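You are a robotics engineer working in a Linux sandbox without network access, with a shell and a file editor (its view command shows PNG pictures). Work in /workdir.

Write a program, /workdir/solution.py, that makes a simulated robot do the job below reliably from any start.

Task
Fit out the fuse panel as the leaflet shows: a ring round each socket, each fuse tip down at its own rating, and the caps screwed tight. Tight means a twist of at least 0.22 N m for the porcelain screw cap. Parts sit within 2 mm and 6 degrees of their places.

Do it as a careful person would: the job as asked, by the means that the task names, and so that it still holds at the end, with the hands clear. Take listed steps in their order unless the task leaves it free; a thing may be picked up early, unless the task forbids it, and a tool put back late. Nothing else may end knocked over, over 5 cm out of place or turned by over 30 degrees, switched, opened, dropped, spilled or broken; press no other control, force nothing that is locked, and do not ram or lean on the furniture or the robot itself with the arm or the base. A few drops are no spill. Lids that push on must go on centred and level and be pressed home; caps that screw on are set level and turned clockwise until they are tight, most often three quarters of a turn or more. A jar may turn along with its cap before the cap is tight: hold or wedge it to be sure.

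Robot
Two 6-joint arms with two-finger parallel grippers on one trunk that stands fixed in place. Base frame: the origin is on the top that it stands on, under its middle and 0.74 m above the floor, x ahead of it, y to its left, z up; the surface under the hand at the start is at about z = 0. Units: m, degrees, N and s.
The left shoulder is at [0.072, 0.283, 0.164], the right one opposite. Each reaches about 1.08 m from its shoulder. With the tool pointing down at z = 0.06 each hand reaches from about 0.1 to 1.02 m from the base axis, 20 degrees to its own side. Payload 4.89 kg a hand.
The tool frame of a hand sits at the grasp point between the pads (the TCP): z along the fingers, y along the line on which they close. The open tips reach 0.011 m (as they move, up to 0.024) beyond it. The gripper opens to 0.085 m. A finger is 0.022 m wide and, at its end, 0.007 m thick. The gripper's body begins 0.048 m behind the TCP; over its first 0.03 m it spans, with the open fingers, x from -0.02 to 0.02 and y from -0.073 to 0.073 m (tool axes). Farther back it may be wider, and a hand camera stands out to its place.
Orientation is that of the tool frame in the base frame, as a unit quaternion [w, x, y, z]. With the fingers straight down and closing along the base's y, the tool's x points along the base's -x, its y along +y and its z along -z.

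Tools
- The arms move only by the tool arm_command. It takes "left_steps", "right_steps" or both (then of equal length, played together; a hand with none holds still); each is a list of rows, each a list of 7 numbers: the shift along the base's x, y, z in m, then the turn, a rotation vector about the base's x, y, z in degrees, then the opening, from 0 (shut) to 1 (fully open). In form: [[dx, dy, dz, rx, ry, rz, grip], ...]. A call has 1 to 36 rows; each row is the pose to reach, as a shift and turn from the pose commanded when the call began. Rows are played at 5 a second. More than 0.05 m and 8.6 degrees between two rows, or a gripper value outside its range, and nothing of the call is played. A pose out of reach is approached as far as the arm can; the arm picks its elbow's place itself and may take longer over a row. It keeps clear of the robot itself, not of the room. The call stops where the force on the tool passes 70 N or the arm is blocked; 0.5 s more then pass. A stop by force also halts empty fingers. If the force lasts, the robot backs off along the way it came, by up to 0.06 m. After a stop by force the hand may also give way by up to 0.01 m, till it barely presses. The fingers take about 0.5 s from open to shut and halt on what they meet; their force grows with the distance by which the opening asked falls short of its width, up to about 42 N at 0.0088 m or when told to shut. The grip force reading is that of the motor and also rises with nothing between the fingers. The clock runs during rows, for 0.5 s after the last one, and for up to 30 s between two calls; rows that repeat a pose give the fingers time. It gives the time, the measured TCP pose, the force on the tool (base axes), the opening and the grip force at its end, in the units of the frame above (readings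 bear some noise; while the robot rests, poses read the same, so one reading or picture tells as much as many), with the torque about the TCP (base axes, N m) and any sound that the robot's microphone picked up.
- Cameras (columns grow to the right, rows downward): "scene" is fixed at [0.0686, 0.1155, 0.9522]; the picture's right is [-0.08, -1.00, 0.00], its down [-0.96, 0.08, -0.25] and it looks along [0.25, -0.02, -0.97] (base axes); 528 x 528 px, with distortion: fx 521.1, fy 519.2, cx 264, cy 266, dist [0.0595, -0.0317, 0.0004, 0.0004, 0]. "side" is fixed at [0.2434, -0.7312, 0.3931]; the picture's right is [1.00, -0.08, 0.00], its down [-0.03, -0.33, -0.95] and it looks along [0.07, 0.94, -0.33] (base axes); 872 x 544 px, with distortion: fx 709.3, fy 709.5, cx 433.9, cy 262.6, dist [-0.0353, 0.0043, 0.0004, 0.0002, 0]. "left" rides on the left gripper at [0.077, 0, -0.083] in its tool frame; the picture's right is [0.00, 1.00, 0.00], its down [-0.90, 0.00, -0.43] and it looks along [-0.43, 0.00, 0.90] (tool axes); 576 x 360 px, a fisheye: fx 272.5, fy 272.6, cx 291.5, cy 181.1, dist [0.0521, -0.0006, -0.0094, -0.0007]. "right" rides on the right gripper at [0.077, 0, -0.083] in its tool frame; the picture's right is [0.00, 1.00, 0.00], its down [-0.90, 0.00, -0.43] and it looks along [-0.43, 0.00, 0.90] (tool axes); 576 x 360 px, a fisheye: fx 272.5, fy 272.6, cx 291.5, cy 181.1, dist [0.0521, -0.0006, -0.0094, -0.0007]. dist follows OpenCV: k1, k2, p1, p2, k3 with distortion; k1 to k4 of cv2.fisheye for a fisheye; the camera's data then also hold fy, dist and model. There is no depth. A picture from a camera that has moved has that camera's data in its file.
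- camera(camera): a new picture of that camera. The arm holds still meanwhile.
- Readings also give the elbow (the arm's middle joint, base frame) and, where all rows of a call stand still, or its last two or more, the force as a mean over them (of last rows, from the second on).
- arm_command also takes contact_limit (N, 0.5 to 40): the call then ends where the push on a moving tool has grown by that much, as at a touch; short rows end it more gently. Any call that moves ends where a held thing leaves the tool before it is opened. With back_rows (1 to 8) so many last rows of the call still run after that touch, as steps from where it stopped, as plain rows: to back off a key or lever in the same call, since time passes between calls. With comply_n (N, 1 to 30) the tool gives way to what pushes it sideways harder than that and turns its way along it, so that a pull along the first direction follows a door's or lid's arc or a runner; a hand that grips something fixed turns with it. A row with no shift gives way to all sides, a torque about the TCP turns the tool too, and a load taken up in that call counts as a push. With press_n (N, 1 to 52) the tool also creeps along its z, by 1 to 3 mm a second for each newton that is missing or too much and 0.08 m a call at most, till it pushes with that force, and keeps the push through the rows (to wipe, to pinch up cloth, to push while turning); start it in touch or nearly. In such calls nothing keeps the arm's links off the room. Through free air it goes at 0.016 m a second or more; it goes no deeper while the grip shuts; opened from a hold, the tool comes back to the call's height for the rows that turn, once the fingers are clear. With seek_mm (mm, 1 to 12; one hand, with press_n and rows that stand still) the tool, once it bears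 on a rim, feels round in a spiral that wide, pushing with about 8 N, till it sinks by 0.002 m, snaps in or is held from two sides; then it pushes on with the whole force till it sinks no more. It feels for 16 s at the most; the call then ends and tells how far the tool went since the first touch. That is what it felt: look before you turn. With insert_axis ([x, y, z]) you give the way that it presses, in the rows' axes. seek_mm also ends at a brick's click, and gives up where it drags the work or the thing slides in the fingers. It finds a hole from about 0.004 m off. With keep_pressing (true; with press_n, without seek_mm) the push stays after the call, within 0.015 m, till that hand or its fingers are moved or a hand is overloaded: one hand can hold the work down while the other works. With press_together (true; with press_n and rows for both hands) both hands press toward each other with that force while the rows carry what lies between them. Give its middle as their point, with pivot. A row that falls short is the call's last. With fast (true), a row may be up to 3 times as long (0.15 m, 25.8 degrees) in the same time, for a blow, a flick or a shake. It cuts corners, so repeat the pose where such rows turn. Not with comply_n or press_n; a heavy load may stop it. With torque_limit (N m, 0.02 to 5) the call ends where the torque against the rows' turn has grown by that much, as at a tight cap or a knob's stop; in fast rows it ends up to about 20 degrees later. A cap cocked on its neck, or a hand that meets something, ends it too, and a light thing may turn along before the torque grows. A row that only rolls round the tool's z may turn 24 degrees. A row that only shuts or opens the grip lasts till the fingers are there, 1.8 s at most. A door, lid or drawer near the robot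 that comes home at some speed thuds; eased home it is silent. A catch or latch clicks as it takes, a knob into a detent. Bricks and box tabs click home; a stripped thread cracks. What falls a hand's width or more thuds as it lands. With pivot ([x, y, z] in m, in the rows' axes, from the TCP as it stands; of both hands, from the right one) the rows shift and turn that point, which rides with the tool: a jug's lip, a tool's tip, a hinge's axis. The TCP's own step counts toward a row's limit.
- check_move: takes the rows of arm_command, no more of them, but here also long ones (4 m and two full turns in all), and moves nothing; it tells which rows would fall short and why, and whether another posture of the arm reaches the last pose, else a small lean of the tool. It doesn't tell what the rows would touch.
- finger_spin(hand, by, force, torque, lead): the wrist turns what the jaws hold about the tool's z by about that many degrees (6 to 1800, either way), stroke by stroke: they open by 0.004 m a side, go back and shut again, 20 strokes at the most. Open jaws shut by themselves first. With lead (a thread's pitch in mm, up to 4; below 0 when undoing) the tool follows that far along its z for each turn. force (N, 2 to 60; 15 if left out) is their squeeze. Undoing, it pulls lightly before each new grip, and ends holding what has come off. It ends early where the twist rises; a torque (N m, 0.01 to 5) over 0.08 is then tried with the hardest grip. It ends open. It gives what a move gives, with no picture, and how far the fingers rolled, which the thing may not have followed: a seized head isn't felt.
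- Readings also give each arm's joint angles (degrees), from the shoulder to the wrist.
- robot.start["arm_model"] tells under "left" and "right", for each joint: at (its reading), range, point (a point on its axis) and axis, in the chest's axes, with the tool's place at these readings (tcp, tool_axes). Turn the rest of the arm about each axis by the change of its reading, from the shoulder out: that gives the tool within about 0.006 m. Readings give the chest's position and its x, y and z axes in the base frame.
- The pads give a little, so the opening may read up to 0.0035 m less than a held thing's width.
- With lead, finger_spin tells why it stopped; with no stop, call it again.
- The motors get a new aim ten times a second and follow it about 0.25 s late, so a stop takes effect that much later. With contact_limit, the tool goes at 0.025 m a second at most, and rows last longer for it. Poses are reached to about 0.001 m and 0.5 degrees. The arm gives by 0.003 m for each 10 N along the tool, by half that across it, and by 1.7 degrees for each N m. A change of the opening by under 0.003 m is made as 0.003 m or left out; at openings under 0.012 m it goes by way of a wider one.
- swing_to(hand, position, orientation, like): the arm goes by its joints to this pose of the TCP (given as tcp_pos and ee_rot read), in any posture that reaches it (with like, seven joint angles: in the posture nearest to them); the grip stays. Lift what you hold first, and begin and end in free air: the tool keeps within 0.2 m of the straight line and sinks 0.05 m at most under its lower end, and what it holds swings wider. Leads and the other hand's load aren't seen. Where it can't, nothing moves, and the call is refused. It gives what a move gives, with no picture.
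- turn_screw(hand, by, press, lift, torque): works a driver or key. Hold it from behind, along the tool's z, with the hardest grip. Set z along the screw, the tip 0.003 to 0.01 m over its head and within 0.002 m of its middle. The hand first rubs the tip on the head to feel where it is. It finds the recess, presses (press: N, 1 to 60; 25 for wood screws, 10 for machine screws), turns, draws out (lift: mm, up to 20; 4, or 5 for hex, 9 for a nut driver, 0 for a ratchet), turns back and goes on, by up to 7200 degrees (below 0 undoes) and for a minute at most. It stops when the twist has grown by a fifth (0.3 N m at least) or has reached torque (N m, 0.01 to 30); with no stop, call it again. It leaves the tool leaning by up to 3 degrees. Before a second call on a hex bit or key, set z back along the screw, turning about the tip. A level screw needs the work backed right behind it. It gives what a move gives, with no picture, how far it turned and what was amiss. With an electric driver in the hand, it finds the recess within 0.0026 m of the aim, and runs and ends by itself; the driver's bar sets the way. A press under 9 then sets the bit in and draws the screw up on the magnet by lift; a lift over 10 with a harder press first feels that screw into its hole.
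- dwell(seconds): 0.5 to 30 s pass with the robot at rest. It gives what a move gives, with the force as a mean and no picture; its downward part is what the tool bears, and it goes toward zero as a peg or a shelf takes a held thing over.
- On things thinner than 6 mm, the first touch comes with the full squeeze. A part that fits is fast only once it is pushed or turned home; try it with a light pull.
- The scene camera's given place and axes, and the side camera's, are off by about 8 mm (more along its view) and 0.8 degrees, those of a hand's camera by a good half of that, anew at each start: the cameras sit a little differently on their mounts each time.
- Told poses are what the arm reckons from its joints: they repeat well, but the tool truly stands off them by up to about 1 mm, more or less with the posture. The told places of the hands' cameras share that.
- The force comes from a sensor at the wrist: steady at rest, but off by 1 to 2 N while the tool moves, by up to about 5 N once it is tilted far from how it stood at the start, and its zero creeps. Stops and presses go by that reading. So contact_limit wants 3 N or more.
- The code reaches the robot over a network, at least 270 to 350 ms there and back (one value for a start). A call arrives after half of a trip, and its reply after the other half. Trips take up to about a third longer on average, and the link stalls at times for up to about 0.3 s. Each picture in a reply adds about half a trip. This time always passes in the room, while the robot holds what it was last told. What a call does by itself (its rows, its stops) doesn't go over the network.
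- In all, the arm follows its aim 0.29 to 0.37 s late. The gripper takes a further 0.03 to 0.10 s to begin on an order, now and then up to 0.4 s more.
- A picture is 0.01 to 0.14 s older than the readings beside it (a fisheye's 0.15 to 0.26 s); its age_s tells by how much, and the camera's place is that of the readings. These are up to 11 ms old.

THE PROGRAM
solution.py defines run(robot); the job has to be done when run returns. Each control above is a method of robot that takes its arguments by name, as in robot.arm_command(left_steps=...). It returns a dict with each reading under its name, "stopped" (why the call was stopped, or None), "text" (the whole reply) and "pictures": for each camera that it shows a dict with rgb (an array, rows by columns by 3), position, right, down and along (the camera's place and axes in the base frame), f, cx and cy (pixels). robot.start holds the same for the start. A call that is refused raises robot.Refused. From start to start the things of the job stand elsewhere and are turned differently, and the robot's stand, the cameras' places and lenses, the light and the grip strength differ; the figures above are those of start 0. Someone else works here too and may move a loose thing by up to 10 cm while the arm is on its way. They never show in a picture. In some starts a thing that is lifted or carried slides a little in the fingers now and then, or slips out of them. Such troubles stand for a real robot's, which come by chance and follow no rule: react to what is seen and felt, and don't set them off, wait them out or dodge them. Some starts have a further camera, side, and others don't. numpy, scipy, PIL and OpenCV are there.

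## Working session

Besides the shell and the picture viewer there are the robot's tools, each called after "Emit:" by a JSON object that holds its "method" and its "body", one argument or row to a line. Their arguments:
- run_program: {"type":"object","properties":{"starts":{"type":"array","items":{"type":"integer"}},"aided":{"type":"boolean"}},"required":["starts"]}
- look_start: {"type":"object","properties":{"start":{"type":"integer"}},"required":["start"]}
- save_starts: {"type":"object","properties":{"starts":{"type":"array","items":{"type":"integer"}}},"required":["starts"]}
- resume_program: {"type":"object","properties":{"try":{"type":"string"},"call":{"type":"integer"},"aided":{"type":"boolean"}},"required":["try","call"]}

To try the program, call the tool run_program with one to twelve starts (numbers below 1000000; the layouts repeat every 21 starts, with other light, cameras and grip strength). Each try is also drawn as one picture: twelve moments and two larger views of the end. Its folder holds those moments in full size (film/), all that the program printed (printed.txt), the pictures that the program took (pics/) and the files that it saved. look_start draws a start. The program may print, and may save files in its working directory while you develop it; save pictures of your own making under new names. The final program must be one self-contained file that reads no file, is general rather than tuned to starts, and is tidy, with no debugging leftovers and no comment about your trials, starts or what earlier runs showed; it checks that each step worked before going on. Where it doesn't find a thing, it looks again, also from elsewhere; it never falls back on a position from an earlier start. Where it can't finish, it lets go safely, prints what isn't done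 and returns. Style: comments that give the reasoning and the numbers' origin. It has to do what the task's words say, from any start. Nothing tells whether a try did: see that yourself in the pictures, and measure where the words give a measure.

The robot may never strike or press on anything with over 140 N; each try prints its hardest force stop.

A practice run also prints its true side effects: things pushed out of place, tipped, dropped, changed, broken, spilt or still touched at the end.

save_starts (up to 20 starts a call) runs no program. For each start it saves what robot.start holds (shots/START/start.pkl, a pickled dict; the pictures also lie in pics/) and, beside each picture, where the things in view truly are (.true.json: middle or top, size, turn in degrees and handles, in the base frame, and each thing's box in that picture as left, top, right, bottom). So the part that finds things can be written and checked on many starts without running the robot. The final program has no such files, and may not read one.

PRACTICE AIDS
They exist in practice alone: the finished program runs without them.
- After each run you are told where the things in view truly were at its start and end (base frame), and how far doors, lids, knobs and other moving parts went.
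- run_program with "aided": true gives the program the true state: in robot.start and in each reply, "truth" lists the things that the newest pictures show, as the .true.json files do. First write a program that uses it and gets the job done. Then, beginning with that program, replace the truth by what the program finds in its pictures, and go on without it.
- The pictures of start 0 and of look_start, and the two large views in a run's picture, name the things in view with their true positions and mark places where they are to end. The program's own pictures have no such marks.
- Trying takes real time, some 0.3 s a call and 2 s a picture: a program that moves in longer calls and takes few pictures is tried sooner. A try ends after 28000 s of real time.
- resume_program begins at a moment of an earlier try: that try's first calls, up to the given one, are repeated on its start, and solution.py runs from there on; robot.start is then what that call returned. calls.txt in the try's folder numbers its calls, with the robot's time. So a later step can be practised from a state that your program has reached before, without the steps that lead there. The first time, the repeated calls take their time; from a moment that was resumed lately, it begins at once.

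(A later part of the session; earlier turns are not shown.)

```bash
cd /workdir && cat dev/build.sh && wc -l dev/p*.py && cat dev/p3_job.py
```

```text
#!/bin/bash
# build.sh [dev [extra.py]]
cd /workdir; cat dev/p1_vision.py dev/p1b_fallen.py dev/p2_hand.py dev/p3_job.py > solution.py
if [ "$1" = dev ]; then cat dev/wrap.py $2 >> solution.py; fi
python -m py_compile solution.py
  551 dev/p1_vision.py
  200 dev/p1b_fallen.py
  142 dev/p2_hand.py
  614 dev/p3_job.py
   55 dev/parts.py
 1562 total


# ------------------------------------------------------------------ the job

CARRY_Z = .145   # at this height of the TCP a held part clears a cap on the panel
SURVEY_Z = .24   # from here a picture takes in about half a metre of bench
# Where to look from: first over the middle of the bench before the robot, then round about.
LOOKOUTS = ((.26, 0), (.26, .2), (.26, -.2), (.36, .12), (.36, -.12), (.2, .1), (.2, -.1),
            (.36, .3), (.36, -.3), (.24, .3), (.24, -.3), (.48, .42), (.48, -.42))
BASE_ROOM = .34  # an arm works freely down on the bench from this far from its base on
LEAN = -40, 50   # how far the hand can lean near the bench, with its camera below or above
PLAY = .013      # how much wider than a fallen part the fingers open; it is found to 2 mm
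TIGHT = .22      # N m, as the task asks


def named(kind, colour):
    return f'{RATINGS[colour]} fuse' if kind is FUSE else kind.name


class Job:
    def __init__(self, robot):
        self.robot = robot
        self.hands = Hand(robot, 'right'), Hand(robot, 'left')
        self.hand = self.hands[0]
        self.panel = self.labels = None
        self.parts = []     # the loose parts as last seen
        self.collars = {}   # where each fuse stood on its tray
        self.mishaps = []   # where a part may have been dropped or tipped over
        self.held = None    # kind of the part in the hand
        self.origin = None  # the pose in which the last part was taken up
        self.begun = False  # whether any sleeve is covered yet

    # ---- looking

    def other_hand(self):
        return self.hands[1] if self.hand is self.hands[0] else self.hands[0]

    def use(self, hand):
        """Work on with this hand; the other one makes way first."""
        self.hands[hand is self.hands[0]].fold()
        hand.unfold()
        self.hand = hand
        if hand.mount is None:
            self.calibrate()

    def lookouts(self, first=None):
        """Pictures from one lookout after another, those nearest to `first` first."""
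        hand = self.hand
        for xy in LOOKOUTS if first is None else sorted(LOOKOUTS, key=lambda xy: apart(xy, first)):
            # The hand turns outward at the sides, which keeps its camera over the bench.
            above, pose = hand.here(max(hand.aim[2], CARRY_Z)), [*xy, SURVEY_Z, 150 * xy[1], 0]
            if hand.reaches(above, pose):
                hand.go(above, pose, opening=None if self.held else FULL_OPENING)
                yield hand.look()

    def hand_for(self, point):
        self.use(self.hand if apart(point, self.hand.base) > BASE_ROOM else self.other_hand())
        return self.hand

    def calibrate(self):
        """Find the panel, and from it how the hand's camera really sits (up to 1 cm and a degree off).

        Three close pictures with the wrist rolled 110 degrees between them give the roll axis,
        the one from the lookout gives the camera's height.
        """
        hand = self.hand
        for view in self.lookouts():
            rough = spot_panel(view)
            rough = rough and rough.fitted([view], (12, 8, 5, 3, 2), mount_leeway=(0, 0, .006, .01, .01, 0))
            if rough is None:
                continue
            view.set_mount(np.zeros(6))
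            views, middle = [view], rough.socket(1)
            for roll, z in ((110, .135), (0, .12), (-110, .135)):
                pose = [*middle[:2], z, hand.heading(middle) + hand.sign * roll, 0]
                if hand.reaches(pose):
                    hand.go(pose)
                    views.append(hand.look())
            panel = rough.fitted(views, (20, 14, 9, 6, 4, 3, 3), sleeves=not self.begun,
                                 mount_leeway=(.003, .003, .006, .006, .006, .006))
            if len(views) < 3 or panel is None:
                continue
            singly = [panel.fitted([view], (3, 2)) for view in views]
            labels = [panel.label(i, views) for i in range(3)]
            if all(p and apart(p.pose, panel.pose) < .0015 for p in singly) and set(labels) == set(RATINGS):
                hand.mount, self.panel, self.labels = view.mount, panel, labels
                self.note(view)
                return
        raise Trouble('the panel was not found')

    def refit_panel(self, view):
        """Update the panel's place from a close picture. False if it isn't there any more."""
        panel = self.panel.fitted([view], (7, 4, 3, 2))
        # A label that is hidden behind the held part or a finger looks dull, and doesn't count.
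        if panel is None or any(panel.label(i, [view], .3) not in (None, self.labels[i]) for i in range(3)):
            return False
        self.panel = panel
        return True

    def refind_panel(self):
        for view in self.lookouts(self.panel.pose):
            panel = spot_panel(view)
            panel = panel and panel.fitted([view], (8, 5, 3, 2))
            if panel:
                self.panel = panel
                return
        raise Trouble('the panel was not found again')

    def note(self, view):
        """Bring the list of loose parts up to date for what a picture covers; returns those in it."""
        seen = find_parts(view, self.panel)
        self.parts = seen + [part for part in self.parts
                             if all(apart(part.top, new.top) > .02 for new in seen)
                             and not (view.slant(part.top) < 38
                                      and view.sees(part.top + circle(part.kind.radius, 0)[0]).all())]
        self.collars.update({part.colour: part.top for part in seen if part.top[2] > FUSE.height + .002})
        return seen

    def standing(self, kind, colour):
        return [part for part in self.parts if part.kind is kind and part.colour == colour]

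    def choose(self, kind, colour, doubted):
        """The wanted part that is nearest to the robot; if none is known, the bench is searched.

        At the doubted places, what seems to stand there from afar has not held up close by.
        """
        if not self.standing(kind, colour):
            views = []
            for view in self.lookouts(self.hand.aim):
                views.append(view)
                self.note(view)
                self.parts = [part for part in self.parts if all(apart(part.top, top) > .015 for top in doubted)]
                if self.standing(kind, colour):
                    break
            else:
                self.rescue(kind, colour, views)
        return min(self.standing(kind, colour), key=lambda part: part.top[0])

    # ---- taking a part

    def room(self, kind, pose, opening=None):
        """Least distance from the open fingers at a pose to other parts, collars and the panel's sockets."""
        things = [(part.top, COLLAR_R if part.kind is FUSE else part.kind.radius) for part in self.parts]
        things += [(np.array([*top[:2], COLLAR_Z]), COLLAR_R) for top in self.collars.values()]
        things += [(self.panel.socket(i, SLEEVE_Z), .036) for i in range(3)]
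        room, tips = 1., pose[2] - kind.tips
        for top, radius in things:
            if top[2] > tips - .002 and apart(top, pose) > .015:
                x, y, _ = np.abs((top - pose[:3]) @ hand_frame(pose[3], 0))
                # A finger is 22 mm wide and 7 mm thick at its tip, and thickens by 0.4 mm a mm upward.
                back = (opening or kind.opening) / 2 + .007 + .4 * max(0, top[2] - tips)
                room = min(room, np.hypot(max(0, x - .011), max(0, y - back, kind.radius - y)) - radius)
        return room

    def grasp_pose(self, part, failed):
        """The reachable grasp with room for the fingers and the least turning, unlike the failed ones."""
        hand, kind = self.hand, part.kind
        lowest = part.top[2] - kind.depth
        if part.by_tray or apart(part.top, self.panel.pose) < .18:
            lowest = max(lowest, TRAY_RIM + .0015)  # stay above the tray's rim and the panel's plate
        to_base = self.other_hand().base - part.top
        cramped = np.hypot(*to_base[:2]) < .2

        def pose_at(yaw, pitch):
            # The middle of the pads, 5 mm up from their tips, lies on the part's axis.
            # In a lean, one corner of the 22 mm wide tips comes down first.
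            back = hand_frame(yaw, pitch) @ UP
            z = lowest + back[2] * kind.tips + np.hypot(*back[:2]) * .011
            return np.array([*(part.top + back * (kind.tips - .005))[:2], z, yaw, pitch])

        def cost(pose):
            cost = 50 * max(0, .008 - self.room(kind, pose)) + abs(pose[3] - hand.yaw) / 2000 + abs(pose[4]) / 30
            cost += sum(np.exp(-((pose[3] - yaw + 90) % 180 - 90) ** 2 / 900)
                        for top, yaw in failed if apart(top, part.top) < .015) / 2
            # The camera belongs on the side away from the leaflet, or from the other arm's base.
            facing = np.degrees(np.arctan2(to_base[1], to_base[0])) if cramped else 0
            return cost + (1 - np.cos(np.radians(pose[3] - facing))) * (.3 if cramped else .08)

        # Next to the other arm's base, the hand may have to lean away from it.
        yaws = [yaw for yaw in range(-270, 271, 10) if abs(yaw - hand.heading(part.top)) < 155]
        poses = [pose for pitch in ((0, -6, -12, -18, -24) if cramped else (0,))
                 for pose in sorted((pose_at(yaw, pitch) for yaw in yaws), key=cost)[:12 if cramped else 30]]
        for pose in sorted(poses, key=cost):
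            if hand.reaches(hand.here(max(hand.aim[2], .125)), [*pose[:2], CARRY_Z, *pose[3:]], pose):
                return pose
        raise Trouble(f'the {named(kind, part.colour)} is out of reach')

    def pick(self, kind, colour):
        """Take such a part and lift it. Returns how it sits in the hand, as find_held() does."""
        failed, doubted = [], []
        for _ in range(12):
            part = self.choose(kind, colour, doubted)
            if (sum(apart(top, part.top) < .015 for top, _ in failed) >= 2
                    and all(apart(top, part.top) > .015 for top in doubted)):
                doubted.append(part.top)
                self.stand_up(kind, colour, part.top)  # it may lean, and only look upright from above
                continue
            hand = self.hand_for(part.top)
            pose = self.grasp_pose(part, failed)
            hand.go(hand.here(max(hand.aim[2], .125)), [*pose[:2], .125, *pose[3:]],
                    pose + [0, 0, .06, 0, 0], opening=kind.opening)

            # Look again from close by: the part or a neighbour may have been moved.
            room, earlier = self.room(kind, pose), part
            part = next((p for p in self.note(hand.look()) if p.kind is kind and p.colour == colour
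                         and apart(p.top, earlier.top) < .008), None)
            if part is None:
                failed.append((earlier.top, pose[3]))
                continue
            if (self.room(kind, pose) < min(room - .003, .004) or part.by_tray > earlier.by_tray
                    or abs(part.top[2] - earlier.top[2]) > .002):
                continue
            pose[:2] += (part.top - earlier.top)[:2]
            grasp = self.take(part, pose)
            if grasp is not None:
                return grasp
            failed.append((part.top, pose[3]))
            self.mishaps.append(part.top)
        raise Trouble(f'the {named(kind, colour)} could not be taken')

    def take(self, part, pose):
        """Come down round a part, grip and lift it. If anything is amiss, leave it and return None."""
        hand, kind = self.hand, part.kind
        hand.go(pose + [0, 0, kind.depth + .012, 0, 0], opening=kind.opening)
        # A last look before the fingers pass its top: coming down on its edge would tip it over.
        if stands_at(hand.look(), kind, part.top):
            hand.feel(pose, 5)
        if hand.pos[2] < pose[2] + .002:
            view = hand.look()
            frame = view.tool @ DOWN
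            # The pads will bring the part to the middle between them.
            grasp = np.array([*((part.top - view.tcp) @ frame * [1, 0, 1]), np.degrees(np.arcsin(frame[2, 0]))])
            seen = find_held(view, kind, grasp)
            if seen is not None and np.linalg.norm(seen[:3] - grasp[:3]) < .004:
                hand.jaws(0)
                if hand.holds(kind.width):
                    self.held, self.origin = kind, pose
                    self.parts.remove(part)
                    hand.go(hand.here(CARRY_Z))
                    return grasp
                hand.jaws(kind.opening)
        hand.go(hand.here(pose[2] + .06))
        return None

    def let_go(self, kind):
        self.hand.jaws(max(kind.opening - .003, self.hand.gap + .008))
        self.held = None
        self.hand.go(self.hand.here(.128))

    def recover(self):
        """After a trouble: set a part that is still held back where it was taken, and lift the hand clear."""
        hand = self.hand
        if self.held:
            self.mishaps += [self.origin, hand.pos]
        if self.held and hand.gap > .01:
            hand.go(hand.here(CARRY_Z), [*self.origin[:2], CARRY_Z, *self.origin[3:]])
            hand.feel(self.origin - [0, 0, .002, 0, 0])
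            self.let_go(self.held)
        self.held = None
        above = hand.here(max(hand.aim[2], CARRY_Z))
        hand.go(above, [*above[:4], 0], opening=max(hand.opening, .04))

    # ---- standing up a part that has fallen

    def may_lie(self, point):
        """Whether a fallen part may be fetched from there. The panel's fittings and the leaflet look too alike."""
        beside = abs(point[1]) > .33 and point[0] < .62
        return (beside or .1 < point[0] < .45) and abs(point[1]) < .56 and not self.panel.covers(point)

    def fallen_spots(self, views, kind, colour):
        """Likely places of a fallen part, those near a mishap first."""
        spots = filter(self.may_lie, likely_spots(views, kind, colour, self.parts, self.panel))
        return sorted(spots, key=lambda spot: all(apart(spot, place) > .12 for place in self.mishaps))

    def rescue(self, kind, colour, views):
        """Look for such a part in any pose, and stand it up."""
        for spot in self.fallen_spots(views, kind, colour)[:5]:
            self.stand_up(kind, colour, spot)
            if self.standing(kind, colour):
                return
        raise Trouble(f'no {named(kind, colour)} was found that can be taken')

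    def stand_up(self, kind, colour, spot):
        """If there is such a part at a spot, handle it until it is seen standing or no grip is left.

        Among the trays the fingers have to come straight down, and that way they can only lay the
< truncated lines 299-350 >
...side, with room to lean the hand both ways."""
        hand = self.hand
        wish = np.array([.51, .44 * hand.sign, 0])
        view = next(self.lookouts(wish))
        # Leaning inward, the camera and the wrist reach over 0.19 of the bench.
        needed = np.array([[x, y * hand.sign, 0] for x in range(-6, 7) for y in range(-19, 6)]) * .01
        shifts = [(x, y * hand.sign, 0) for x in range(-10, 5, 2) for y in range(11)]
        for spot in wish + .01 * np.array(sorted(shifts, key=np.linalg.norm)):
            points = np.array([point for point in spot + needed if apart(point, fallen) > .06])
            if is_bare(view, points) and hand.reaches(*([*spot[:2], .03, 90 * hand.sign, lean] for lean in LEAN)):
                return spot
        raise Trouble('there is no bare place to stand a part up')

    def grips(self, kind, middle, axis, clearing, cramped):
        """Ways to take a fallen part, the most promising first: their names, poses and widths."""
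        hand, grips = self.hand, []
        along = np.degrees(np.arctan2(axis[1], axis[0]))
        # From this grip, the turn takes a top that points down to outward, and one that points outward up.
        if apart(middle, clearing) < .05 and max(axis[1] * hand.sign, -axis[2]) > .87:
            yaw = along if axis[2] > -.87 else 90 * hand.sign
            tips = np.array([*middle[:2], max(kind.radius, middle[2] - .004)])
            pose = np.array([*(tips + hand_frame(yaw, LEAN[1]) @ UP * kind.tips), yaw, LEAN[1]])
            grips.append((-1, 'aslant', pose, kind.width))
        # Across the part or, where something is in the way there, by its ends or off its middle.
        ways = (0, 0), (90, 0), (0, .01), (0, -.01), (0, .018), (0, -.017)
        floors = (TRAY_RIM + .0005, .003) if cramped else (.003,)
        for rank, (turned, shift) in enumerate(ways):
            width = kind.height if turned and abs(axis[2]) < .4 else kind.width
            # A steep fuse is taken near its upper end, as its lower one may be in a collar.
            x, y, z = middle + axis * (shift + .012 * axis[2] * (kind is FUSE))
            for deeper, tips in enumerate(sorted({max(z - .008, floor) for floor in floors}, reverse=True)):
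                for yaw in along + turned + np.arange(-360, 361, 180):
                    pose = np.array([x, y, tips + kind.tips, yaw, 0])
                    cost = rank / 2 + 1.5 * deeper + 400 * max(0, .004 - self.room(kind, pose, width + PLAY))
                    cost += (1 - np.cos(np.radians(yaw))) * (3 if x > .4 else .1)  # the camera, off the leaflet
                    if abs(yaw - hand.heading(middle)) < 155:
                        grips.append((cost, (turned, shift, deeper), pose, width))
        return [grip[1:] for grip in sorted(grips, key=lambda grip: grip[0])]

    def way_down(self, pose):
        """Up, across and down to just above a pose."""
        above = self.hand.here(max(self.hand.aim[2], CARRY_Z))
        return above, [*pose[:2], CARRY_Z, *pose[3:]], pose + [0, 0, .04, 0, 0]

    def take_fallen(self, kind, middle, axis, pose, width):
        """Try a grip. Gives the part's middle and axis in the hand, or None."""
        hand = self.hand
        hand.go(*self.way_down(pose), opening=width + PLAY)
        hand.feel(pose)
        if hand.stopped:  # a finger rests on something; that will do if it is hardly short
            hand.go(hand.here(hand.aim[2] + .0015))
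        if hand.pos[2] < pose[2] + .008:
            hand.jaws(0)
            if hand.holds(width):
                self.held, self.origin, frame = kind, pose, hand.tool @ DOWN
                # The pads centre the part and square it up.
                held_axis = axis @ frame * ([1, 0, 1] if width == kind.width else [0, 1, 0])
                held = (middle - hand.pos) @ frame * [1, 0, 1], held_axis / np.linalg.norm(held_axis)
                out = hand.here() + [*(.025 * (axis * np.sign(axis[2]) if abs(axis[2]) > .7 else UP)), 0, 0]
                hand.go(out, [*out[:2], CARRY_Z, *out[3:]])
                if hand.holds(width):
                    return held
                self.held = None
            hand.jaws(width + PLAY)
        hand.go(hand.here(CARRY_Z), [*hand.aim[:2], CARRY_Z, hand.yaw, 0])
        return None

    def set_down(self, kind, middle, axis, spot):
        """Put the held part down upright if the hand can lean that far, else lying with its top outward."""
        hand = self.hand

        def merit(way):
            _, y, z = hand_frame(*way) @ axis
            return (2 + z if z > .98 else y * hand.sign) - abs(way[0] - 90 * hand.sign) / 1e4

        ways = [(yaw, pitch) for yaw in (-90, 90) for pitch in range(LEAN[0], LEAN[1] + 1)]
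        ways += [(0, 0), (180 * hand.sign, 0)]
        for way in sorted(ways, key=merit, reverse=True)[:40]:
            frame = hand_frame(*way)
            pose = np.array([*(spot + rest_height(kind, (frame @ axis)[None]) * UP - frame @ middle), *way])
            path = [*pose[:2], CARRY_Z, way[0], hand.pitch], [*pose[:2], CARRY_Z, *way], pose + [0, 0, .015, 0, 0]
            if hand.reaches(*path, pose):
                break
        else:
            raise Trouble(f'the {kind.name} can not be put down')
        hand.go(*path)
        hand.feel(pose - [0, 0, .006, 0, 0], 3)
        hand.jaws(hand.gap + .005)  # a lying part comes to rest between the fingers, and doesn't roll off
        self.robot.dwell(seconds=1)
        self.let_go(kind)
        hand.go([*hand.aim[:3], hand.yaw, 0])
        return spot + kind.radius * UP

    # ---- fitting a part

    def pose_over(self, index, grasp, yaw, top_z):
        """The hand's pose that holds a part upright over a socket, with its top at this height."""
        return np.array([*(self.panel.socket(index, top_z) - hand_frame(yaw, -grasp[3]) @ grasp[:3]), yaw, -grasp[3]])

    def bring(self, kind, index, grasp):
        """Hover over a socket until one picture shows both the panel and the held part where expected."""
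        hand = self.hand
        for attempt in range(6):
            # With the hand along the panel, the camera has the most of it in sight.
            # A glint or glare is left behind by turning.
            yaws = [self.panel.yaw + 35 * (attempt // 2) + turned for turned in range(-540, 541, 30)]
            yaws = [yaw for yaw in yaws if abs(yaw - hand.heading(self.panel.socket(index))) < 110]
            yaws.sort(key=lambda yaw: abs(yaw - hand.yaw) / 400
                      + abs(np.sin(np.radians(yaw - self.panel.yaw - 35 * (attempt // 2)))))
            for yaw in yaws:
                seat = self.pose_over(index, grasp, yaw, kind.seat)
                over = [*seat[:2], CARRY_Z, *seat[3:]]
                if hand.reaches(over, seat):
                    break
            else:
                raise Trouble('the socket is out of reach')
            hand.go(over)
            if not hand.holds(kind.width):
                raise Trouble(f'the {kind.name} has slipped out of the fingers')
            view = hand.look()
            seen = find_held(view, kind, grasp)
            if not self.refit_panel(view):
                self.refind_panel()
            elif seen is not None:
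                grasp, before = seen, seat
                seat = self.pose_over(index, grasp, yaw, kind.seat)
                if apart(seat, before) < .004 and abs(seat[4] - before[4]) < 3:
                    return grasp, seat
        raise Trouble(f'the {kind.name} could not be lined up with its socket')

    def insert(self, kind, index, grasp):
        """Lower the held part into its socket."""
        hand = self.hand
        for _ in range(3):
            grasp, seat = self.bring(kind, index, grasp)
            entry = seat[2] + SLEEVE_Z - (kind.seat - kind.height)  # where the part's foot meets the sleeve
            hand.go([*seat[:2], entry + .012, *seat[3:]])
            # The fingers don't fit into the sleeve: a fuse is let go for its last few millimetres.
            lowest = max(seat[2] - .003, SLEEVE_Z + kind.tips + .0015) if kind is FUSE else seat[2] - .003
            hand.feel([*seat[:2], lowest, *seat[3:]])
            slack = {RING: .004, FUSE: lowest - seat[2] + .004, CAP: .0015}[kind]
            if hand.holds(kind.width) and seat[2] + slack < hand.pos[2] < entry + .003:
                hand.play(hand.rows([hand.here()] * 2), press_n=6, seek_mm=3)
            if not hand.holds(kind.width):
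                raise Trouble(f'the {kind.name} has slipped out of the fingers')
            if hand.pos[2] < seat[2] + slack + .002 * (kind is CAP):
                return
            hand.go(hand.here(CARRY_Z))
        raise Trouble(f'the {kind.name} does not go into its socket')

    def spin(self, by, **options):
        """Turn the cap between the fingers; one call lasts for about three turns."""
        hand = self.hand
        hand.read(self.robot.finger_spin(hand=hand.side, by=by, force=20,
                                         lead=float(np.copysign(PITCH * 1000, by)), **options))
        hand.opening = 0 if hand.gap < CAP.width + .003 else hand.gap

    def screw(self, index):
        """Run a cap down its thread and measure the twist that it then withstands."""
        hand, socket = self.hand, self.panel.socket(index)
        if abs(hand.pitch) > 1.5 or apart(hand.pos, socket) > .002:  # it has to turn about its own axis
            hand.jaws(CAP.opening)
            hand.go([*socket[:2], CAP.seat + CAP.tips - CAP.depth, hand.yaw, 0])
        self.held = None
        for _ in range(4):
            self.spin(1500, torque=1.6 * TIGHT)
            if hand.stopped:
                break
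        # The pads carry little twist on the corners of the cap's flats, which come every
        # 30 degrees. So the wrist goes on in small steps until half as much again as asked is read.
        hand.go([*hand.aim[:3], max(hand.yaw, hand.heading(socket) - 110), 0], opening=CAP.opening)
        zero, twist = hand.moment[2], 0.
        hand.jaws(0)
        for _ in range(22 if hand.holds(CAP.width) else 0):
            hand.play([[0, 0, 0, 0, 0, -2, 0]] * 3)
            twist = max(twist, hand.moment[2] - zero)
            if twist > 1.5 * TIGHT:
                break
        return twist

    def looks_seated(self, kind, index):
        """Look whether the part is home in its socket; if in doubt, again from another side."""
        hand = self.hand
        for attempt in range(2):
            socket = self.panel.socket(index)
            if attempt:
                heading = hand.heading(socket)
                hand.go([*socket[:2], .128, heading + (50 if hand.yaw < heading else -50), 0])
            view = hand.look()
            if not self.refit_panel(view):
                self.refind_panel()
            elif (ring_is_seated(view, self.panel.socket(index)) if kind is RING else
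                  stands_at(view, kind, self.panel.socket(index, kind.home),
                            self.labels[index] if kind is FUSE else None)):
                return True
        return False

    def feel_top(self, kind, index):
        """The height of the part's top in a socket as the fingertips feel it, or None if it isn't there."""
        hand, socket = self.hand, self.panel.socket(index)
        yaw = np.clip(hand.yaw, hand.heading(socket) - 110, hand.heading(socket) + 110)
        opening, tips = (.038, CAP.tips) if kind is RING else (.004, FUSE.tips)  # astride the sleeve, or shut
        hand.go(hand.here(max(hand.aim[2], CARRY_Z)), [*socket[:2], CARRY_Z, yaw, 0], opening=opening)
        hand.feel(hand.here(kind.home + tips - .005))
        top = hand.pos[2] - tips if hand.stopped else None
        hand.go(hand.here(CARRY_Z))
        return top

    def take_out(self, kind, index, top):
        """Lift a part that sits badly out of its socket again. Returns how it sits in the hand, or None."""
        hand = self.hand
        tips = max(top - kind.depth, SLEEVE_Z + .0015 if kind is FUSE else BLOCK_Z + .002)
        hand.go(hand.here(top + kind.tips + .01), opening=kind.opening)
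        hand.feel(hand.here(tips + kind.tips), 5)
        if not hand.stopped:
            hand.jaws(0)
            for _ in range(3 if kind is CAP and hand.holds(kind.width) else 0):
                self.spin(-1500)
                if hand.holds(kind.width):
                    break
        if not hand.holds(kind.width):
            self.let_go(kind)
            return None
        self.held = kind
        hand.go(hand.here(CARRY_Z))
        return np.array([0, 0, top - tips - kind.tips, 0])

    def fit(self, kind, index):
        """One step of the job, tried again until it is seen or felt to be done."""
        colour = self.labels[index] if kind is FUSE else None
        grasp, fell_in = None, False
        for _ in range(7):
            try:
                twist = 0.
                if not fell_in:
                    self.insert(kind, index, self.pick(kind, colour) if grasp is None else grasp)
                    if kind is CAP:
                        twist = self.screw(index)
                    self.let_go(kind)
                top = kind.home if self.looks_seated(kind, index) else self.feel_top(kind, index)
                if top is not None and abs(top - kind.home) < .002 and (kind is not CAP or twist > 1.15 * TIGHT):
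                    return
                print(f'The {named(kind, colour)} is not home in socket {index + 1}.')
                grasp, fell_in = None if top is None else self.take_out(kind, index, top), False
            except (Trouble, self.robot.Refused) as trouble:
                print(f'Socket {index + 1}: {trouble}.')
                # What was lost right over its socket may lie in it, so that is looked at first.
                over = apart(self.hand.pos, self.panel.socket(index)) < .02
                grasp, fell_in = None, over and not fell_in and not self.hand.holds(kind.width)
                self.recover()
        raise Trouble(f'the {named(kind, colour)} could not be fitted')

    def work(self):
        """Do the steps in their order; returns those that are left."""
        steps = [(kind, index) for kind in (RING, FUSE, CAP) for index in range(3)]
        try:
            self.use(self.hands[0])
            while steps:
                self.fit(*steps[0])
                self.begun = True
                steps.pop(0)
        except (Trouble, self.robot.Refused) as trouble:
            print(f'Giving up: {trouble}.')
        try:
            self.recover()
            self.hand.go(self.hand.here(max(self.hand.aim[2], SURVEY_Z)))
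        except (Trouble, self.robot.Refused) as trouble:
            print(f'The hand is not clear: {trouble}.')
        return steps


def run(robot):
    left = Job(robot).work()
    if left:
        print('Not done:', ', '.join(f'{kind.name} in socket {index + 1}' for kind, index in left))
    else:
        print('All three sockets have their ring, their fuse and a tight cap.')
```

```bash
cd /workdir && sed -n 296,352p dev/p3_job.py; cat dev/p2_hand.py
```

```text
            if alike and (moved or fallen is None or fallen[1][2] > np.cos(np.radians(12))):
                return
            others = [part for part in self.parts if part not in alike]
            if fallen is None or not self.may_lie(fallen[0]) or not fits_among(others, kind, fallen[0]):
                rolled = self.fallen_spots(views, kind, colour) if moved else []
                if not rolled:
                    return
                spot = rolled[0]
                continue
            spot, axis = fallen
            if clearing is None:
                print(f'The {named(kind, colour)} has fallen over and is stood up again.')
                clearing = self.find_clearing(spot)
            cramped = any(by_tray(view, spot) for view in views) or apart(spot, self.panel.pose) < .18
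            for name, pose, width in self.grips(kind, spot, axis, clearing, cramped):
                fresh = not any(name == other and apart(spot, at) < .01 for other, at in tried)
                if fresh and self.hand.reaches(*self.way_down(pose), pose):
                    break
            else:
                return
            held = self.take_fallen(kind, spot, axis, pose, width)
            if held is not None:
                spot, moved = self.set_down(kind, *held, clearing), True
                continue
            tried.append((name, spot))
            if len(tried) == 6:
                return

    def look_round(self, spot):
        """Close pictures of a spot from three sides."""
        hand, views = self.hand, []
        for yaw in (60, 0, -60, 120, -120):
            poses = hand.here(max(hand.aim[2], .125)), [*spot[:2], .125, yaw, 0]
            if len(views) < 3 and hand.reaches(*poses):
                hand.go(*poses, opening=FULL_OPENING)
                views.append(hand.look())
                self.note(views[-1])
        if len(views) < 2:
            raise Trouble('a fallen part is out of reach')
        return views

    def find_clearing(self, fallen):
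        """A bare place beside the leaflet, on the hand's own side, with room to lean the hand both ways."""
        hand = self.hand
        wish = np.array([.51, .44 * hand.sign, 0])
        view = next(self.lookouts(wish))
        # Leaning inward, the camera and the wrist reach over 0.19 of the bench.
        needed = np.array([[x, y * hand.sign, 0] for x in range(-6, 7) for y in range(-19, 6)]) * .01
        shifts = [(x, y * hand.sign, 0) for x in range(-10, 5, 2) for y in range(11)]
        for spot in wish + .01 * np.array(sorted(shifts, key=np.linalg.norm)):
            points = np.array([point for point in spot + needed if apart(point, fallen) > .06])
            if is_bare(view, points) and hand.reaches(*([*spot[:2], .03, 90 * hand.sign, lean] for lean in LEAN)):
                return spot
        raise Trouble('there is no bare place to stand a part up')

    def grips(self, kind, middle, axis, clearing, cramped):
        """Ways to take a fallen part, the most promising first: their names, poses and widths."""


# ------------------------------------------------------------------ an arm

FULL_OPENING = .085
# Joint angles that lead from a ready pose over the bench to one high up beside the robot.
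FOLDING = ([-5, -15, 0, 90, 75, 90, 0], [-60, -10, 0, 65, 55, 90, 0],
           [-100, -5, 0, 50, 45, 90, 0], [-145, 0, 0, 45, 45, 90, 0])


def hand_frame(yaw, pitch):
    return Rotation.from_euler('ZY', [yaw, pitch], degrees=True).as_matrix()


def plain(values):
    return np.asarray(values, float).tolist()


class Hand:
    """One arm. A pose is x, y, z, yaw, pitch; yaw runs on past 180 as the wrist does."""

    def __init__(self, robot, side):
        self.robot, self.side = robot, side
        self.sign = 1 if side == 'left' else -1
        self.model, self.chest = robot.start['arm_model'][side], np.array(robot.start['chest position'])
        self.base = np.array(self.model['point'][0]) + self.chest  # on the first joint's axis
        self.posture = 'start'  # later 'folded' or 'ready'
        self.nominal = self.mount = None
        self.read(robot.start)
        self.opening = min(self.gap, FULL_OPENING)

    def read(self, reply, aim=None):
        """Take over a reply's readings.

        Rows count from the commanded pose, which is hit only to about half a millimetre each
        time. So that pose is tracked here and only eased toward the readings; a stop resets it.
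        """
        def get(name):
            return reply[f'{self.side}_{name}']

        w, x, y, z = get('ee_rot')
        self.pos, self.tool = np.array(get('tcp_pos')), Rotation.from_quat([x, y, z, w]).as_matrix()
        self.moment, self.gap, self.stopped = np.array(get('moment')), get('finger_gap'), reply['stopped']
        if aim is None or self.stopped or np.linalg.norm(aim[0] - self.pos) > .002:
            aim = self.pos, self.tool
        self.aim = aim[0] + .3 * (self.pos - aim[0])
        self.aim_tool = turn(.3 * Rotation.from_matrix(self.tool @ aim[1].T).as_rotvec()) @ aim[1]
        frame, joints = self.aim_tool @ DOWN, get('joint angles')
        rough = self.sign * (joints[6] - joints[0])
        self.yaw = rough + (np.degrees(np.arctan2(-frame[0, 1], frame[1, 1])) - rough + 180) % 360 - 180
        self.pitch = np.degrees(np.arctan2(-frame[2, 0], frame[2, 2]))

    def here(self, z=None):
        return np.array([*self.aim[:2], self.aim[2] if z is None else z, self.yaw, self.pitch])

    def heading(self, point):
        """The yaw at which the wrist is in the middle of its range; it stands 0.134 off the arm's plane."""
        dx, dy = point[0] - self.base[0], point[1] - self.base[1]
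        return np.degrees(np.arctan2(dy, dx) + self.sign * np.arcsin(.134 / max(.134, np.hypot(dx, dy))))

    def path(self, poses, step, angle):
        path, a = [], self.here()
        for b in np.array(poses, float):
            count = int(max(1, np.ceil(np.linalg.norm((b - a)[:3]) / step),
                            np.ceil(np.linalg.norm((b - a)[3:]) / angle)))
            path += [a + (b - a) * k / count for k in range(1, count + 1)]
            a = b
        return path

    def rows(self, path):
        rows, before = [], np.zeros(3)
        for pose in path:
            rotvec = Rotation.from_matrix(hand_frame(*pose[3:]) @ DOWN @ self.aim_tool.T).as_rotvec(degrees=True)
            if np.linalg.norm(rotvec) > 90:  # of the two ways round, keep to the one begun
                rotvec = min(rotvec, rotvec * (1 - 360 / np.linalg.norm(rotvec)),
                             key=lambda v: np.linalg.norm(v - before))
            rows.append([*(pose[:3] - self.aim), *rotvec, self.opening / FULL_OPENING])
            before = rotvec
        return rows

    def play(self, rows, **options):
        aim = self.aim + rows[-1][:3], turn(np.radians(rows[-1][3:6])) @ self.aim_tool
        reply = self.robot.arm_command(**{self.side + '_steps': plain(rows)}, **options)
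        self.read(reply, None if 'press_n' in options else aim)

    def reaches(self, *poses):
        rows = self.rows(self.path(poses, .3, 60))
        return 'every row' in self.robot.check_move(**{self.side + '_steps': plain(rows)})['text']

    def go(self, *poses, opening=None):
        """Move through free air, in rows a little under the allowed 0.05 m and 8.6 degrees."""
        self.opening = self.opening if opening is None else opening
        path = self.path(poses, .04, 7.5)
        path.append(path[-1])  # a still row, so that the arm has settled for the next picture
        for k in range(0, len(path), 36):
            self.play(self.rows(path[k:k + 36]))
            if self.stopped:
                raise Trouble(f'the {self.side} arm was stopped: {self.stopped}')
        if np.linalg.norm(self.pos - path[-1][:3]) > .004:
            raise Trouble(f'the {self.side} arm fell short of its aim')

    def feel(self, pose, force=4):
        """Move gently until a touch; the force reading wanders by 2 N on the move."""
        self.play(self.rows(self.path([pose], .005, 3))[:36], contact_limit=force)

    def jaws(self, opening):
        self.opening = opening
        self.play([[0] * 6 + [opening / FULL_OPENING]])

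    def holds(self, width):
        return self.opening == 0 and -.005 < self.gap - width < .003

    def swing(self, joints):
        """Go to these joint angles; the arm's model gives the tool's pose there."""
        place, tool = np.array(self.model['tcp']), np.array(self.model['tool_axes']).T
        for k in reversed(range(len(joints))):
            rotation = turn(np.array(self.model['axis'][k]) * np.radians(joints[k] - self.model['at'][k]))
            place = self.model['point'][k] + rotation @ (place - self.model['point'][k])
            tool = rotation @ tool
        x, y, z, w = Rotation.from_matrix(tool).as_quat()
        self.read(self.robot.swing_to(hand=self.side, position=plain(place + self.chest),
                                      orientation=plain([w, x, y, z]), like=plain(joints)))
        if self.stopped:
            raise Trouble(f'the {self.side} arm was stopped: {self.stopped}')

    def fold(self):
        if self.posture != 'folded':
            self.go(self.here(max(self.aim[2], .3)))
            for joints in FOLDING:
                self.swing(joints)
            self.posture = 'folded'

    def unfold(self):
        for joints in {'start': FOLDING[:1], 'folded': FOLDING[-2::-1], 'ready': ()}[self.posture]:
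            self.swing(joints)
        self.posture = 'ready'

    def look(self):
        picture = self.robot.camera(camera=self.side)['pictures'][self.side]
        if self.nominal is None:
            self.nominal = (picture['position'] - self.pos) @ self.tool, self.tool.T @ picture_axes(picture)
        return View(picture, self.pos, self.gap, self.nominal, np.zeros(6) if self.mount is None else self.mount)
```

```bash
cd /workdir && cat dev/p1b_fallen.py; cat dev/wrap.py; cat dev/x_mid.py
```

```text
# ------------------------------------------------------------------ parts that have fallen

# Each part as a turned body: depths below its top, and its radius there.
PROFILES = {
    RING: ([0, .02], [.024, .024]),
    FUSE: ([0, .002, .003, .037, .042, .05], [.007, .007, .0107, .0107, .006, .006]),
    CAP: ([0, .002, .029, .0291, .042], [.0156, .0174, .0174, .0132, .0132]),
}
# What a line of sight may meet. COLOUR is the fuse's band and disc, or the cap's brass thread.
UNSURE, PORCELAIN, COLOUR, GREY, BESIDE = range(5)


@functools.cache
def surface(kind):
    """What a grid of rays meets of a part, for an eye 0, 5, ... 180 degrees off its axis.

    Gives points from the part's middle (x toward the eye, z along the axis) and the stuff there.
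    """
    step = kind.radius / 5
    grid = np.stack(np.meshgrid(np.arange(-.03, .0301, step), (np.arange(12) - 5.5) * step,
                                np.arange(.03, -.03, -.001), indexing='ij'), -1)
    points, stuffs = [], []
    for angle in np.radians(np.arange(0, 181, 5)):
        rays = grid @ turn([0, angle, 0]).T
        r, depth = np.hypot(rays[..., 0], rays[..., 1]), kind.height / 2 - rays[..., 2]
        stuff = np.full(r.shape, PORCELAIN)
        if kind is RING:
            stuff[(.002 < depth) & (depth < .018)] = GREY  # its walls lie in shadow
        if kind is FUSE:
            stuff[(depth < .002) | (depth > .042)] = GREY
            stuff[((.007 < depth) & (depth < .024)) | ((depth < .002) & (r < .0053))] = COLOUR
        if kind is CAP:
            stuff[(depth > .029) & (r < .0132)] = COLOUR
            stuff[(depth < .002) & (r < .0086)] = UNSURE
        solid = (r < np.interp(depth, *PROFILES[kind], left=0, right=0)) & (r > .0163 * (kind is RING))
        hit = solid.any(2)
        first = (*np.indices(hit.shape), np.where(hit, solid.argmax(2), 30))
        points.append(rays[first].reshape(-1, 3))
        stuffs.append(np.where(hit, stuff[first], BESIDE * binary_dilation(hit)).ravel())
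    return np.array(points), np.array(stuffs)


def evidence(view, colour):
    """For each stuff, a picture of how much each pixel looks like it, from about -1 to 1."""
    def ramp(value, middle, width):
        return np.clip((value - middle) / width, -1, 1)

    def background(image, size):
        return cv2.medianBlur((image * 100).astype(np.uint8), size) / np.float32(100)

    r, g, b = np.moveaxis(view.rgb, -1, 0)
    pale = paleness(view.rgb)
    pale = np.minimum(ramp(pale - background(pale, 101), .08, .08), ramp(chroma(view.rgb), .36, -.1))
    pale = cv2.morphologyEx(pale, cv2.MORPH_OPEN, np.ones((3, 3)))  # blue blurs into wood as a pale line
    # The bench's wood has up to 0.3 of the one ratio and 0.35 of the other; brass has 0.45, yellow 0.6.
    red, golden = ramp((r - g) / (r + 12), .45, .1), ramp((g - b) / (g + 12), .5 if colour else .39, .1)
    hue = {'red': red, 'blue': ramp((b - r) / (b + 12), .15, .15)}.get(colour, np.minimum(golden, -red))
    hue = cv2.morphologyEx(hue, cv2.MORPH_CLOSE, np.ones((5, 5)))  # over the lettering
    hue -= background(hue + 1, 61) / 2  # blue tells nothing on a blue tray
    maps = 0 * r, pale, hue, ramp(chroma(view.rgb), .22, -.1) / 2, -(pale + 1) / 2
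    return [cv2.GaussianBlur(image, (0, 0), 1) for image in maps]


def rest_height(kind, axes):
    """How high a part's middle is over its lowest point."""
    depth, radius = np.array(PROFILES[kind])
    tilt = np.hypot(axes[:, 0], axes[:, 1])
    return (np.outer(axes[:, 2], depth - kind.height / 2) + np.outer(tilt, radius)).max(1)


class Finder:
    """Looks for a part in any pose by holding its model against the pictures.

    A pose is the part's middle and its axis, from foot to top.
    """

    def __init__(self, kind, colour, views):
        self.kind, self.views = kind, views
        self.maps = [evidence(view, colour) for view in views]
        self.random = np.random.default_rng(0)

    def agreement(self, middles, axes):
        """For each pose, the evidence summed over the rays, and its mean for each stuff."""
        points, stuffs = surface(self.kind)
        sums, counts = np.zeros((2, 5, len(middles)))
        for view, maps in zip(self.views, self.maps):
            sight = view.place - middles
            sight /= np.linalg.norm(sight, axis=1, keepdims=True)
            side = np.cross(axes, sight)
            side /= np.linalg.norm(side, axis=1, keepdims=True) + 1e-12
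            row = np.rint(np.degrees(np.arccos(np.clip((axes * sight).sum(1), -1, 1))) / 5).astype(int)
            uv = view.project(middles[:, None] + points[row] @ np.stack([np.cross(side, axes), side, axes], 1))
            for stuff in (PORCELAIN, COLOUR, GREY, BESIDE):
                sums[stuff] += (sample(maps[stuff], uv) * (stuffs[row] == stuff)).sum(1)
                counts[stuff] += (stuffs[row] == stuff).sum(1)
        doubt = 10 * len(self.views)  # a stuff that few rays meet tells little either way
        return sums.sum(0), (sums + doubt * np.array([[0], [.5], [.5], [0], [0]])) / (counts + doubt)

    def settle(self, point, rounds):
        """The best pose near a point, by drawing poses ever closer round the best ones so far.

        Also gives its quality, which is 0.1 to 0.6 for a true part and mostly below 0 for other things.
        """
        poses = np.hstack([point + self.random.normal(0, .007, (600, 3)), self.random.normal(0, 1, (600, 3))])
        for k in range(rounds):
            poses[:, 3:] /= np.linalg.norm(poses[:, 3:], axis=1, keepdims=True)
            # It rests on the bench, a tray, the plate or a collar; one picture can't tell which.
            rest = rest_height(self.kind, poses[:, 3:])
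            poses[:, 2] = poses[:, 2].clip(rest, rest + (.02 if len(self.views) > 1 else TRAY_FLOOR))
            score, means = self.agreement(poses[:, :3], poses[:, 3:])
            order = np.argsort(-score)[:max(3, 24 - 3 * k)]
            best = poses[order]
            scatter = np.repeat([.004, .35], 3) * .72 ** k
            poses = np.vstack([best, best[np.arange(200) % len(best)] + self.random.normal(0, scatter, (200, 6))])
        _, porcelain, colour, _, beside = means[:, order[0]]
        quality = porcelain + 1.5 * beside - .2 if self.kind is RING else min(porcelain, colour) + beside / 2 + .1
        return best[0, :3], best[0, 3:], quality


def suspects(view, kind, colour, panel):
    """Places where a picture may show such a part in any pose, each with its quality."""
    def blur(image, scale):
        return cv2.GaussianBlur(image.clip(0) * seen, (0, 0), scale * kind.radius / step)

    step, finder = .002, Finder(kind, colour, [view])
    _, seen, points = view.from_above(.02, step)
    pale, hue = (sample(finder.maps[0][stuff], view.project(points)) for stuff in (PORCELAIN, COLOUR))
    # A pale patch of the ring's size; for the others, porcelain right next to their own colour.
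    score = (blur(pale, .7) - blur(pale, 1.8)) / 3 if kind is RING else blur(pale, .9) * blur(hue + .5, .9)
    poses = [finder.settle(spot, 6) for spot in points[peaks(score * (view.slant(points) < 50), .02)]]
    found = [(middle, quality) for middle, _, quality in poses if quality > 0]
    if kind is FUSE:  # in a collar, little but its top is to be seen
        rgb, seen, points = view.from_above(FUSE.height, step)
        found += [(top, .3) for top in points[peaks(likeness(FUSE, rgb, step) * seen, .15)]
                  if colour_name(face_colours(view, top, .002)) == colour
                  and not panel.hides(view, top) and not panel.backs(view, top)]
    return [(spot, quality) for spot, quality in found if on_bench(view, kind, spot)]


def fits_among(parts, kind, middle):
    """Whether such a part can have its middle there without reaching into one of these standing ones."""
    return all(apart(middle, part.top) > part.kind.radius + min(kind.radius, kind.height / 2) - .003
               for part in parts)


def likely_spots(views, kind, colour, standing, panel):
    """Where a fallen part may be, the likeliest first: a true one shows at the same place in several views."""
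    found = [(spot, quality) for view in views for spot, quality in suspects(view, kind, colour, panel)
             if fits_among(standing, kind, spot)]

    def support(entry):
        return sum(quality for spot, quality in found if apart(spot, entry[0]) < .01)

    spots = []
    for spot, _ in sorted(found, key=support, reverse=True):
        if all(apart(spot, other) > .025 for other in spots):
            spots.append(spot)
    return spots


def leaning_fuse(views, colour, near):
    """Middle and axis of a fuse near a point whose coloured disc faces upward, or None.

    Its collar hides its foot, so it is found by its top: the disc and, 5 mm lower, the shoulder.
    """
    def edges(eye):
        return np.vstack([TOP_EDGES[FUSE], outline((silhouette(circle(.0105, -.003), -.0069, eye), 1, 1))])

    best, found = .45, None  # a true fit has 0.8 and more
    for view in views:
        rgb, seen, points = view.from_above(FUSE.height, .0015)
        score = likeness(FUSE, rgb, .0015) * seen * (np.linalg.norm((points - near)[..., :2], axis=-1) < .03)
        top = points[np.unravel_index(score.argmax(), score.shape)]
        pose, share = align(views, [chroma(v.rgb) for v in views], edges, [*top, 0, 0, 0],
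                            [.005, .005, .005, .4, .4, 0], (6, 4, 3, 2, 2))
        axis = turn(pose[3:]) @ UP
        if share > best and colour_name(face_colours(view, pose[:3], .003)) == colour:
            best, found = share, (pose[:3] - axis * FUSE.height / 2, axis)
    return found


def find_fallen(views, kind, colour, near):
    """Middle and axis of such a part near a point, from close views; None if there is none."""
    found = leaning_fuse(views, colour, near) if kind is FUSE else None
    if found:
        return found
    finder = Finder(kind, colour, views)
    middle, axis, quality = finder.settle(finder.settle(near, 4)[0], 12)
    if kind is RING and axis[2] < 0:
        axis = -axis  # it is the same either way up
    return (middle, axis) if quality > -.2 else None  # on its head, or blue on blue, a fuse scores low


def is_bare(view, points):
    """Whether all the points are in sight and on the bench's wood: not grey, blue, dark or bright orange."""
    rgb = view.colours(points)
    wood = (chroma(rgb) > .18) & ~is_blue(rgb) & (rgb[:, 1] > .62 * rgb[:, 0])
    return len(rgb) > .9 * len(points) and wood.all()


# ---- development wrapper
import pickle as _pk, time as _tm, builtins as _b, traceback as _tb, inspect as _in
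_LOG=[]
def note(*a):
    with open('notes.txt','a') as f: _b.print(*a,file=f)
class _Spy:
    def __init__(s,r): s.r=r; s.start=r.start; s.Refused=r.Refused; s.n=0; s.t=0; s.last=None
    def __getattr__(s,name):
        def call(**kw):
            who='>'.join([f.function for f in _in.stack(0)[1:7] if f.function not in('call','play','run','_run','work','<module>')][::-1][-3:])
            try: r=getattr(s.r,name)(**kw)
            except s.r.Refused as e: note('REFUSED',name,who,e); raise
            s.n+=1
            if name=='camera': _LOG.append(dict(n=s.n,who=who,pic=r['pictures'][kw['camera']],side=kw['camera'],last=s.last,truth=r.get('truth'))); note(s.n,'camera',who)
            elif name=='check_move':
                if 'every row' not in r['text']: note(s.n,'check',who,r['text'][:230].replace('\n',' '))
            else:
                h=kw.get('hand') or ('left' if 'left_steps' in kw else 'right'); s.last={k:v for k,v in r.items() if k not in('pictures','truth')}
                y=Rotation.from_quat(np.roll(r[h+'_ee_rot'],-1)).as_matrix()[:,1]
                opt={k:v for k,v in kw.items() if not k.endswith('steps') and k not in('position','orientation','like','hand')}
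                extra={k:v for k,v in r.items() if not k.startswith(('left','right','chest','time','stopped','text','truth','pictures','stops'))}
                note(s.n,'t%.0f'%r['time'],h[0],who,np.round(np.array(r[h+'_tcp_pos'])*1000,1),'yaw %.0f'%np.degrees(np.arctan2(-y[0],y[1])),'gap %.1f'%(r[h+'_finger_gap']*1000),'F',r[h+'_ft_force'],'Mz',r[h+'_moment'][2],opt or '',(r['stopped'] or '')[:60],extra or '',
                     ('| '+' '.join(l for l in r['text'].split('\n') if not l.startswith(('left_','right_','chest','time')))[:400]) if name=='finger_spin' or 'seek_mm' in kw else '')
            return r
        return call
_run=run
def run(robot):
    try: (globals().get('experiment') or _run)(_Spy(robot))
    except Exception: note(_tb.format_exc()); _b.print(_tb.format_exc()[-600:])
    finally: _pk.dump(_LOG,open('log.pkl','wb'))
def _trace(owner,name,fmt):
    f=getattr(owner,name) if owner else globals()[name]
    def g(*a,**k):
        r=f(*a,**k); note('   #',name,fmt(r,*a)); return r
    setattr(owner,name,g) if owner else globals().__setitem__(name,g)
_mm=lambda v:None if v is None else np.round(np.array(v)*([1000]*3+[1])[:len(v)],1)
_trace(None,'find_held',lambda r,v,k,g:f'{k.name} {_mm(g)} '+('same' if r is g else f'CHANGED {_mm(r)}'))
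_trace(Job,'refit_panel',lambda r,s,v:f'{_mm(s.panel.pose[:2])} {s.panel.yaw:.1f}' if r else 'FAILED')
_trace(Job,'looks_seated',lambda r,*a:'ok' if r else 'FAILED')
_trace(Job,'feel_top',lambda r,*a:r)
_trace(Job,'screw',lambda r,*a:'twist %.2f'%r)
_trace(Job,'note',lambda r,*a:' '.join(f'{p.colour or p.kind.name}{_mm(p.top)}' for p in r))
_trace(None,'likely_spots',lambda r,*a:' '.join(str(_mm(p[:2])) for p in r))
_trace(None,'find_fallen',lambda r,*a:r and f'{_mm(r[0])} axis {np.round(r[1],2)}')
_trace(None,'stands_at',lambda r,*a:'ok' if r else 'NOT THERE')
_trace(Job,'find_clearing',lambda r,*a:r)
_trace(Job,'take_fallen',lambda r,*a:r and f'{_mm(r[0])} axis {np.round(r[1],2)}')

def experiment(robot):
    "The whole job, but some parts are let fall on purpose on the way to, or over, their socket."
    rng=np.random.default_rng(int(robot.start['pictures']['left']['rgb'].sum())%100000)
    plan={k:[rng.random()<.4 for _ in range(3)] for k in (RING,FUSE,CAP)}
    bring=Job.bring; fit=Job.fit; st={}
    def fit2(self,kind,index): st['drop']=plan[kind][index]; return fit(self,kind,index)
    def bring2(self,kind,index,grasp):
        if not st.pop('drop',0): return bring(self,kind,index,grasp)
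        h=self.hand; share=min(1,rng.uniform(.3,1.25))
        if share==1: bring(self,kind,index,grasp)
        else: h.go([*(h.aim+(self.panel.socket(index)-h.aim)*share)[:2],CARRY_Z,h.yaw,0])
        h.jaws(.085); h.jaws(0); note('DROP',kind.name,index,round(share,2)); raise Trouble('test drop %s at %.2f'%(kind.name,share))
    Job.bring=bring2; Job.fit=fit2
    try: _run(robot)
    finally: Job.bring=bring; Job.fit=fit
```

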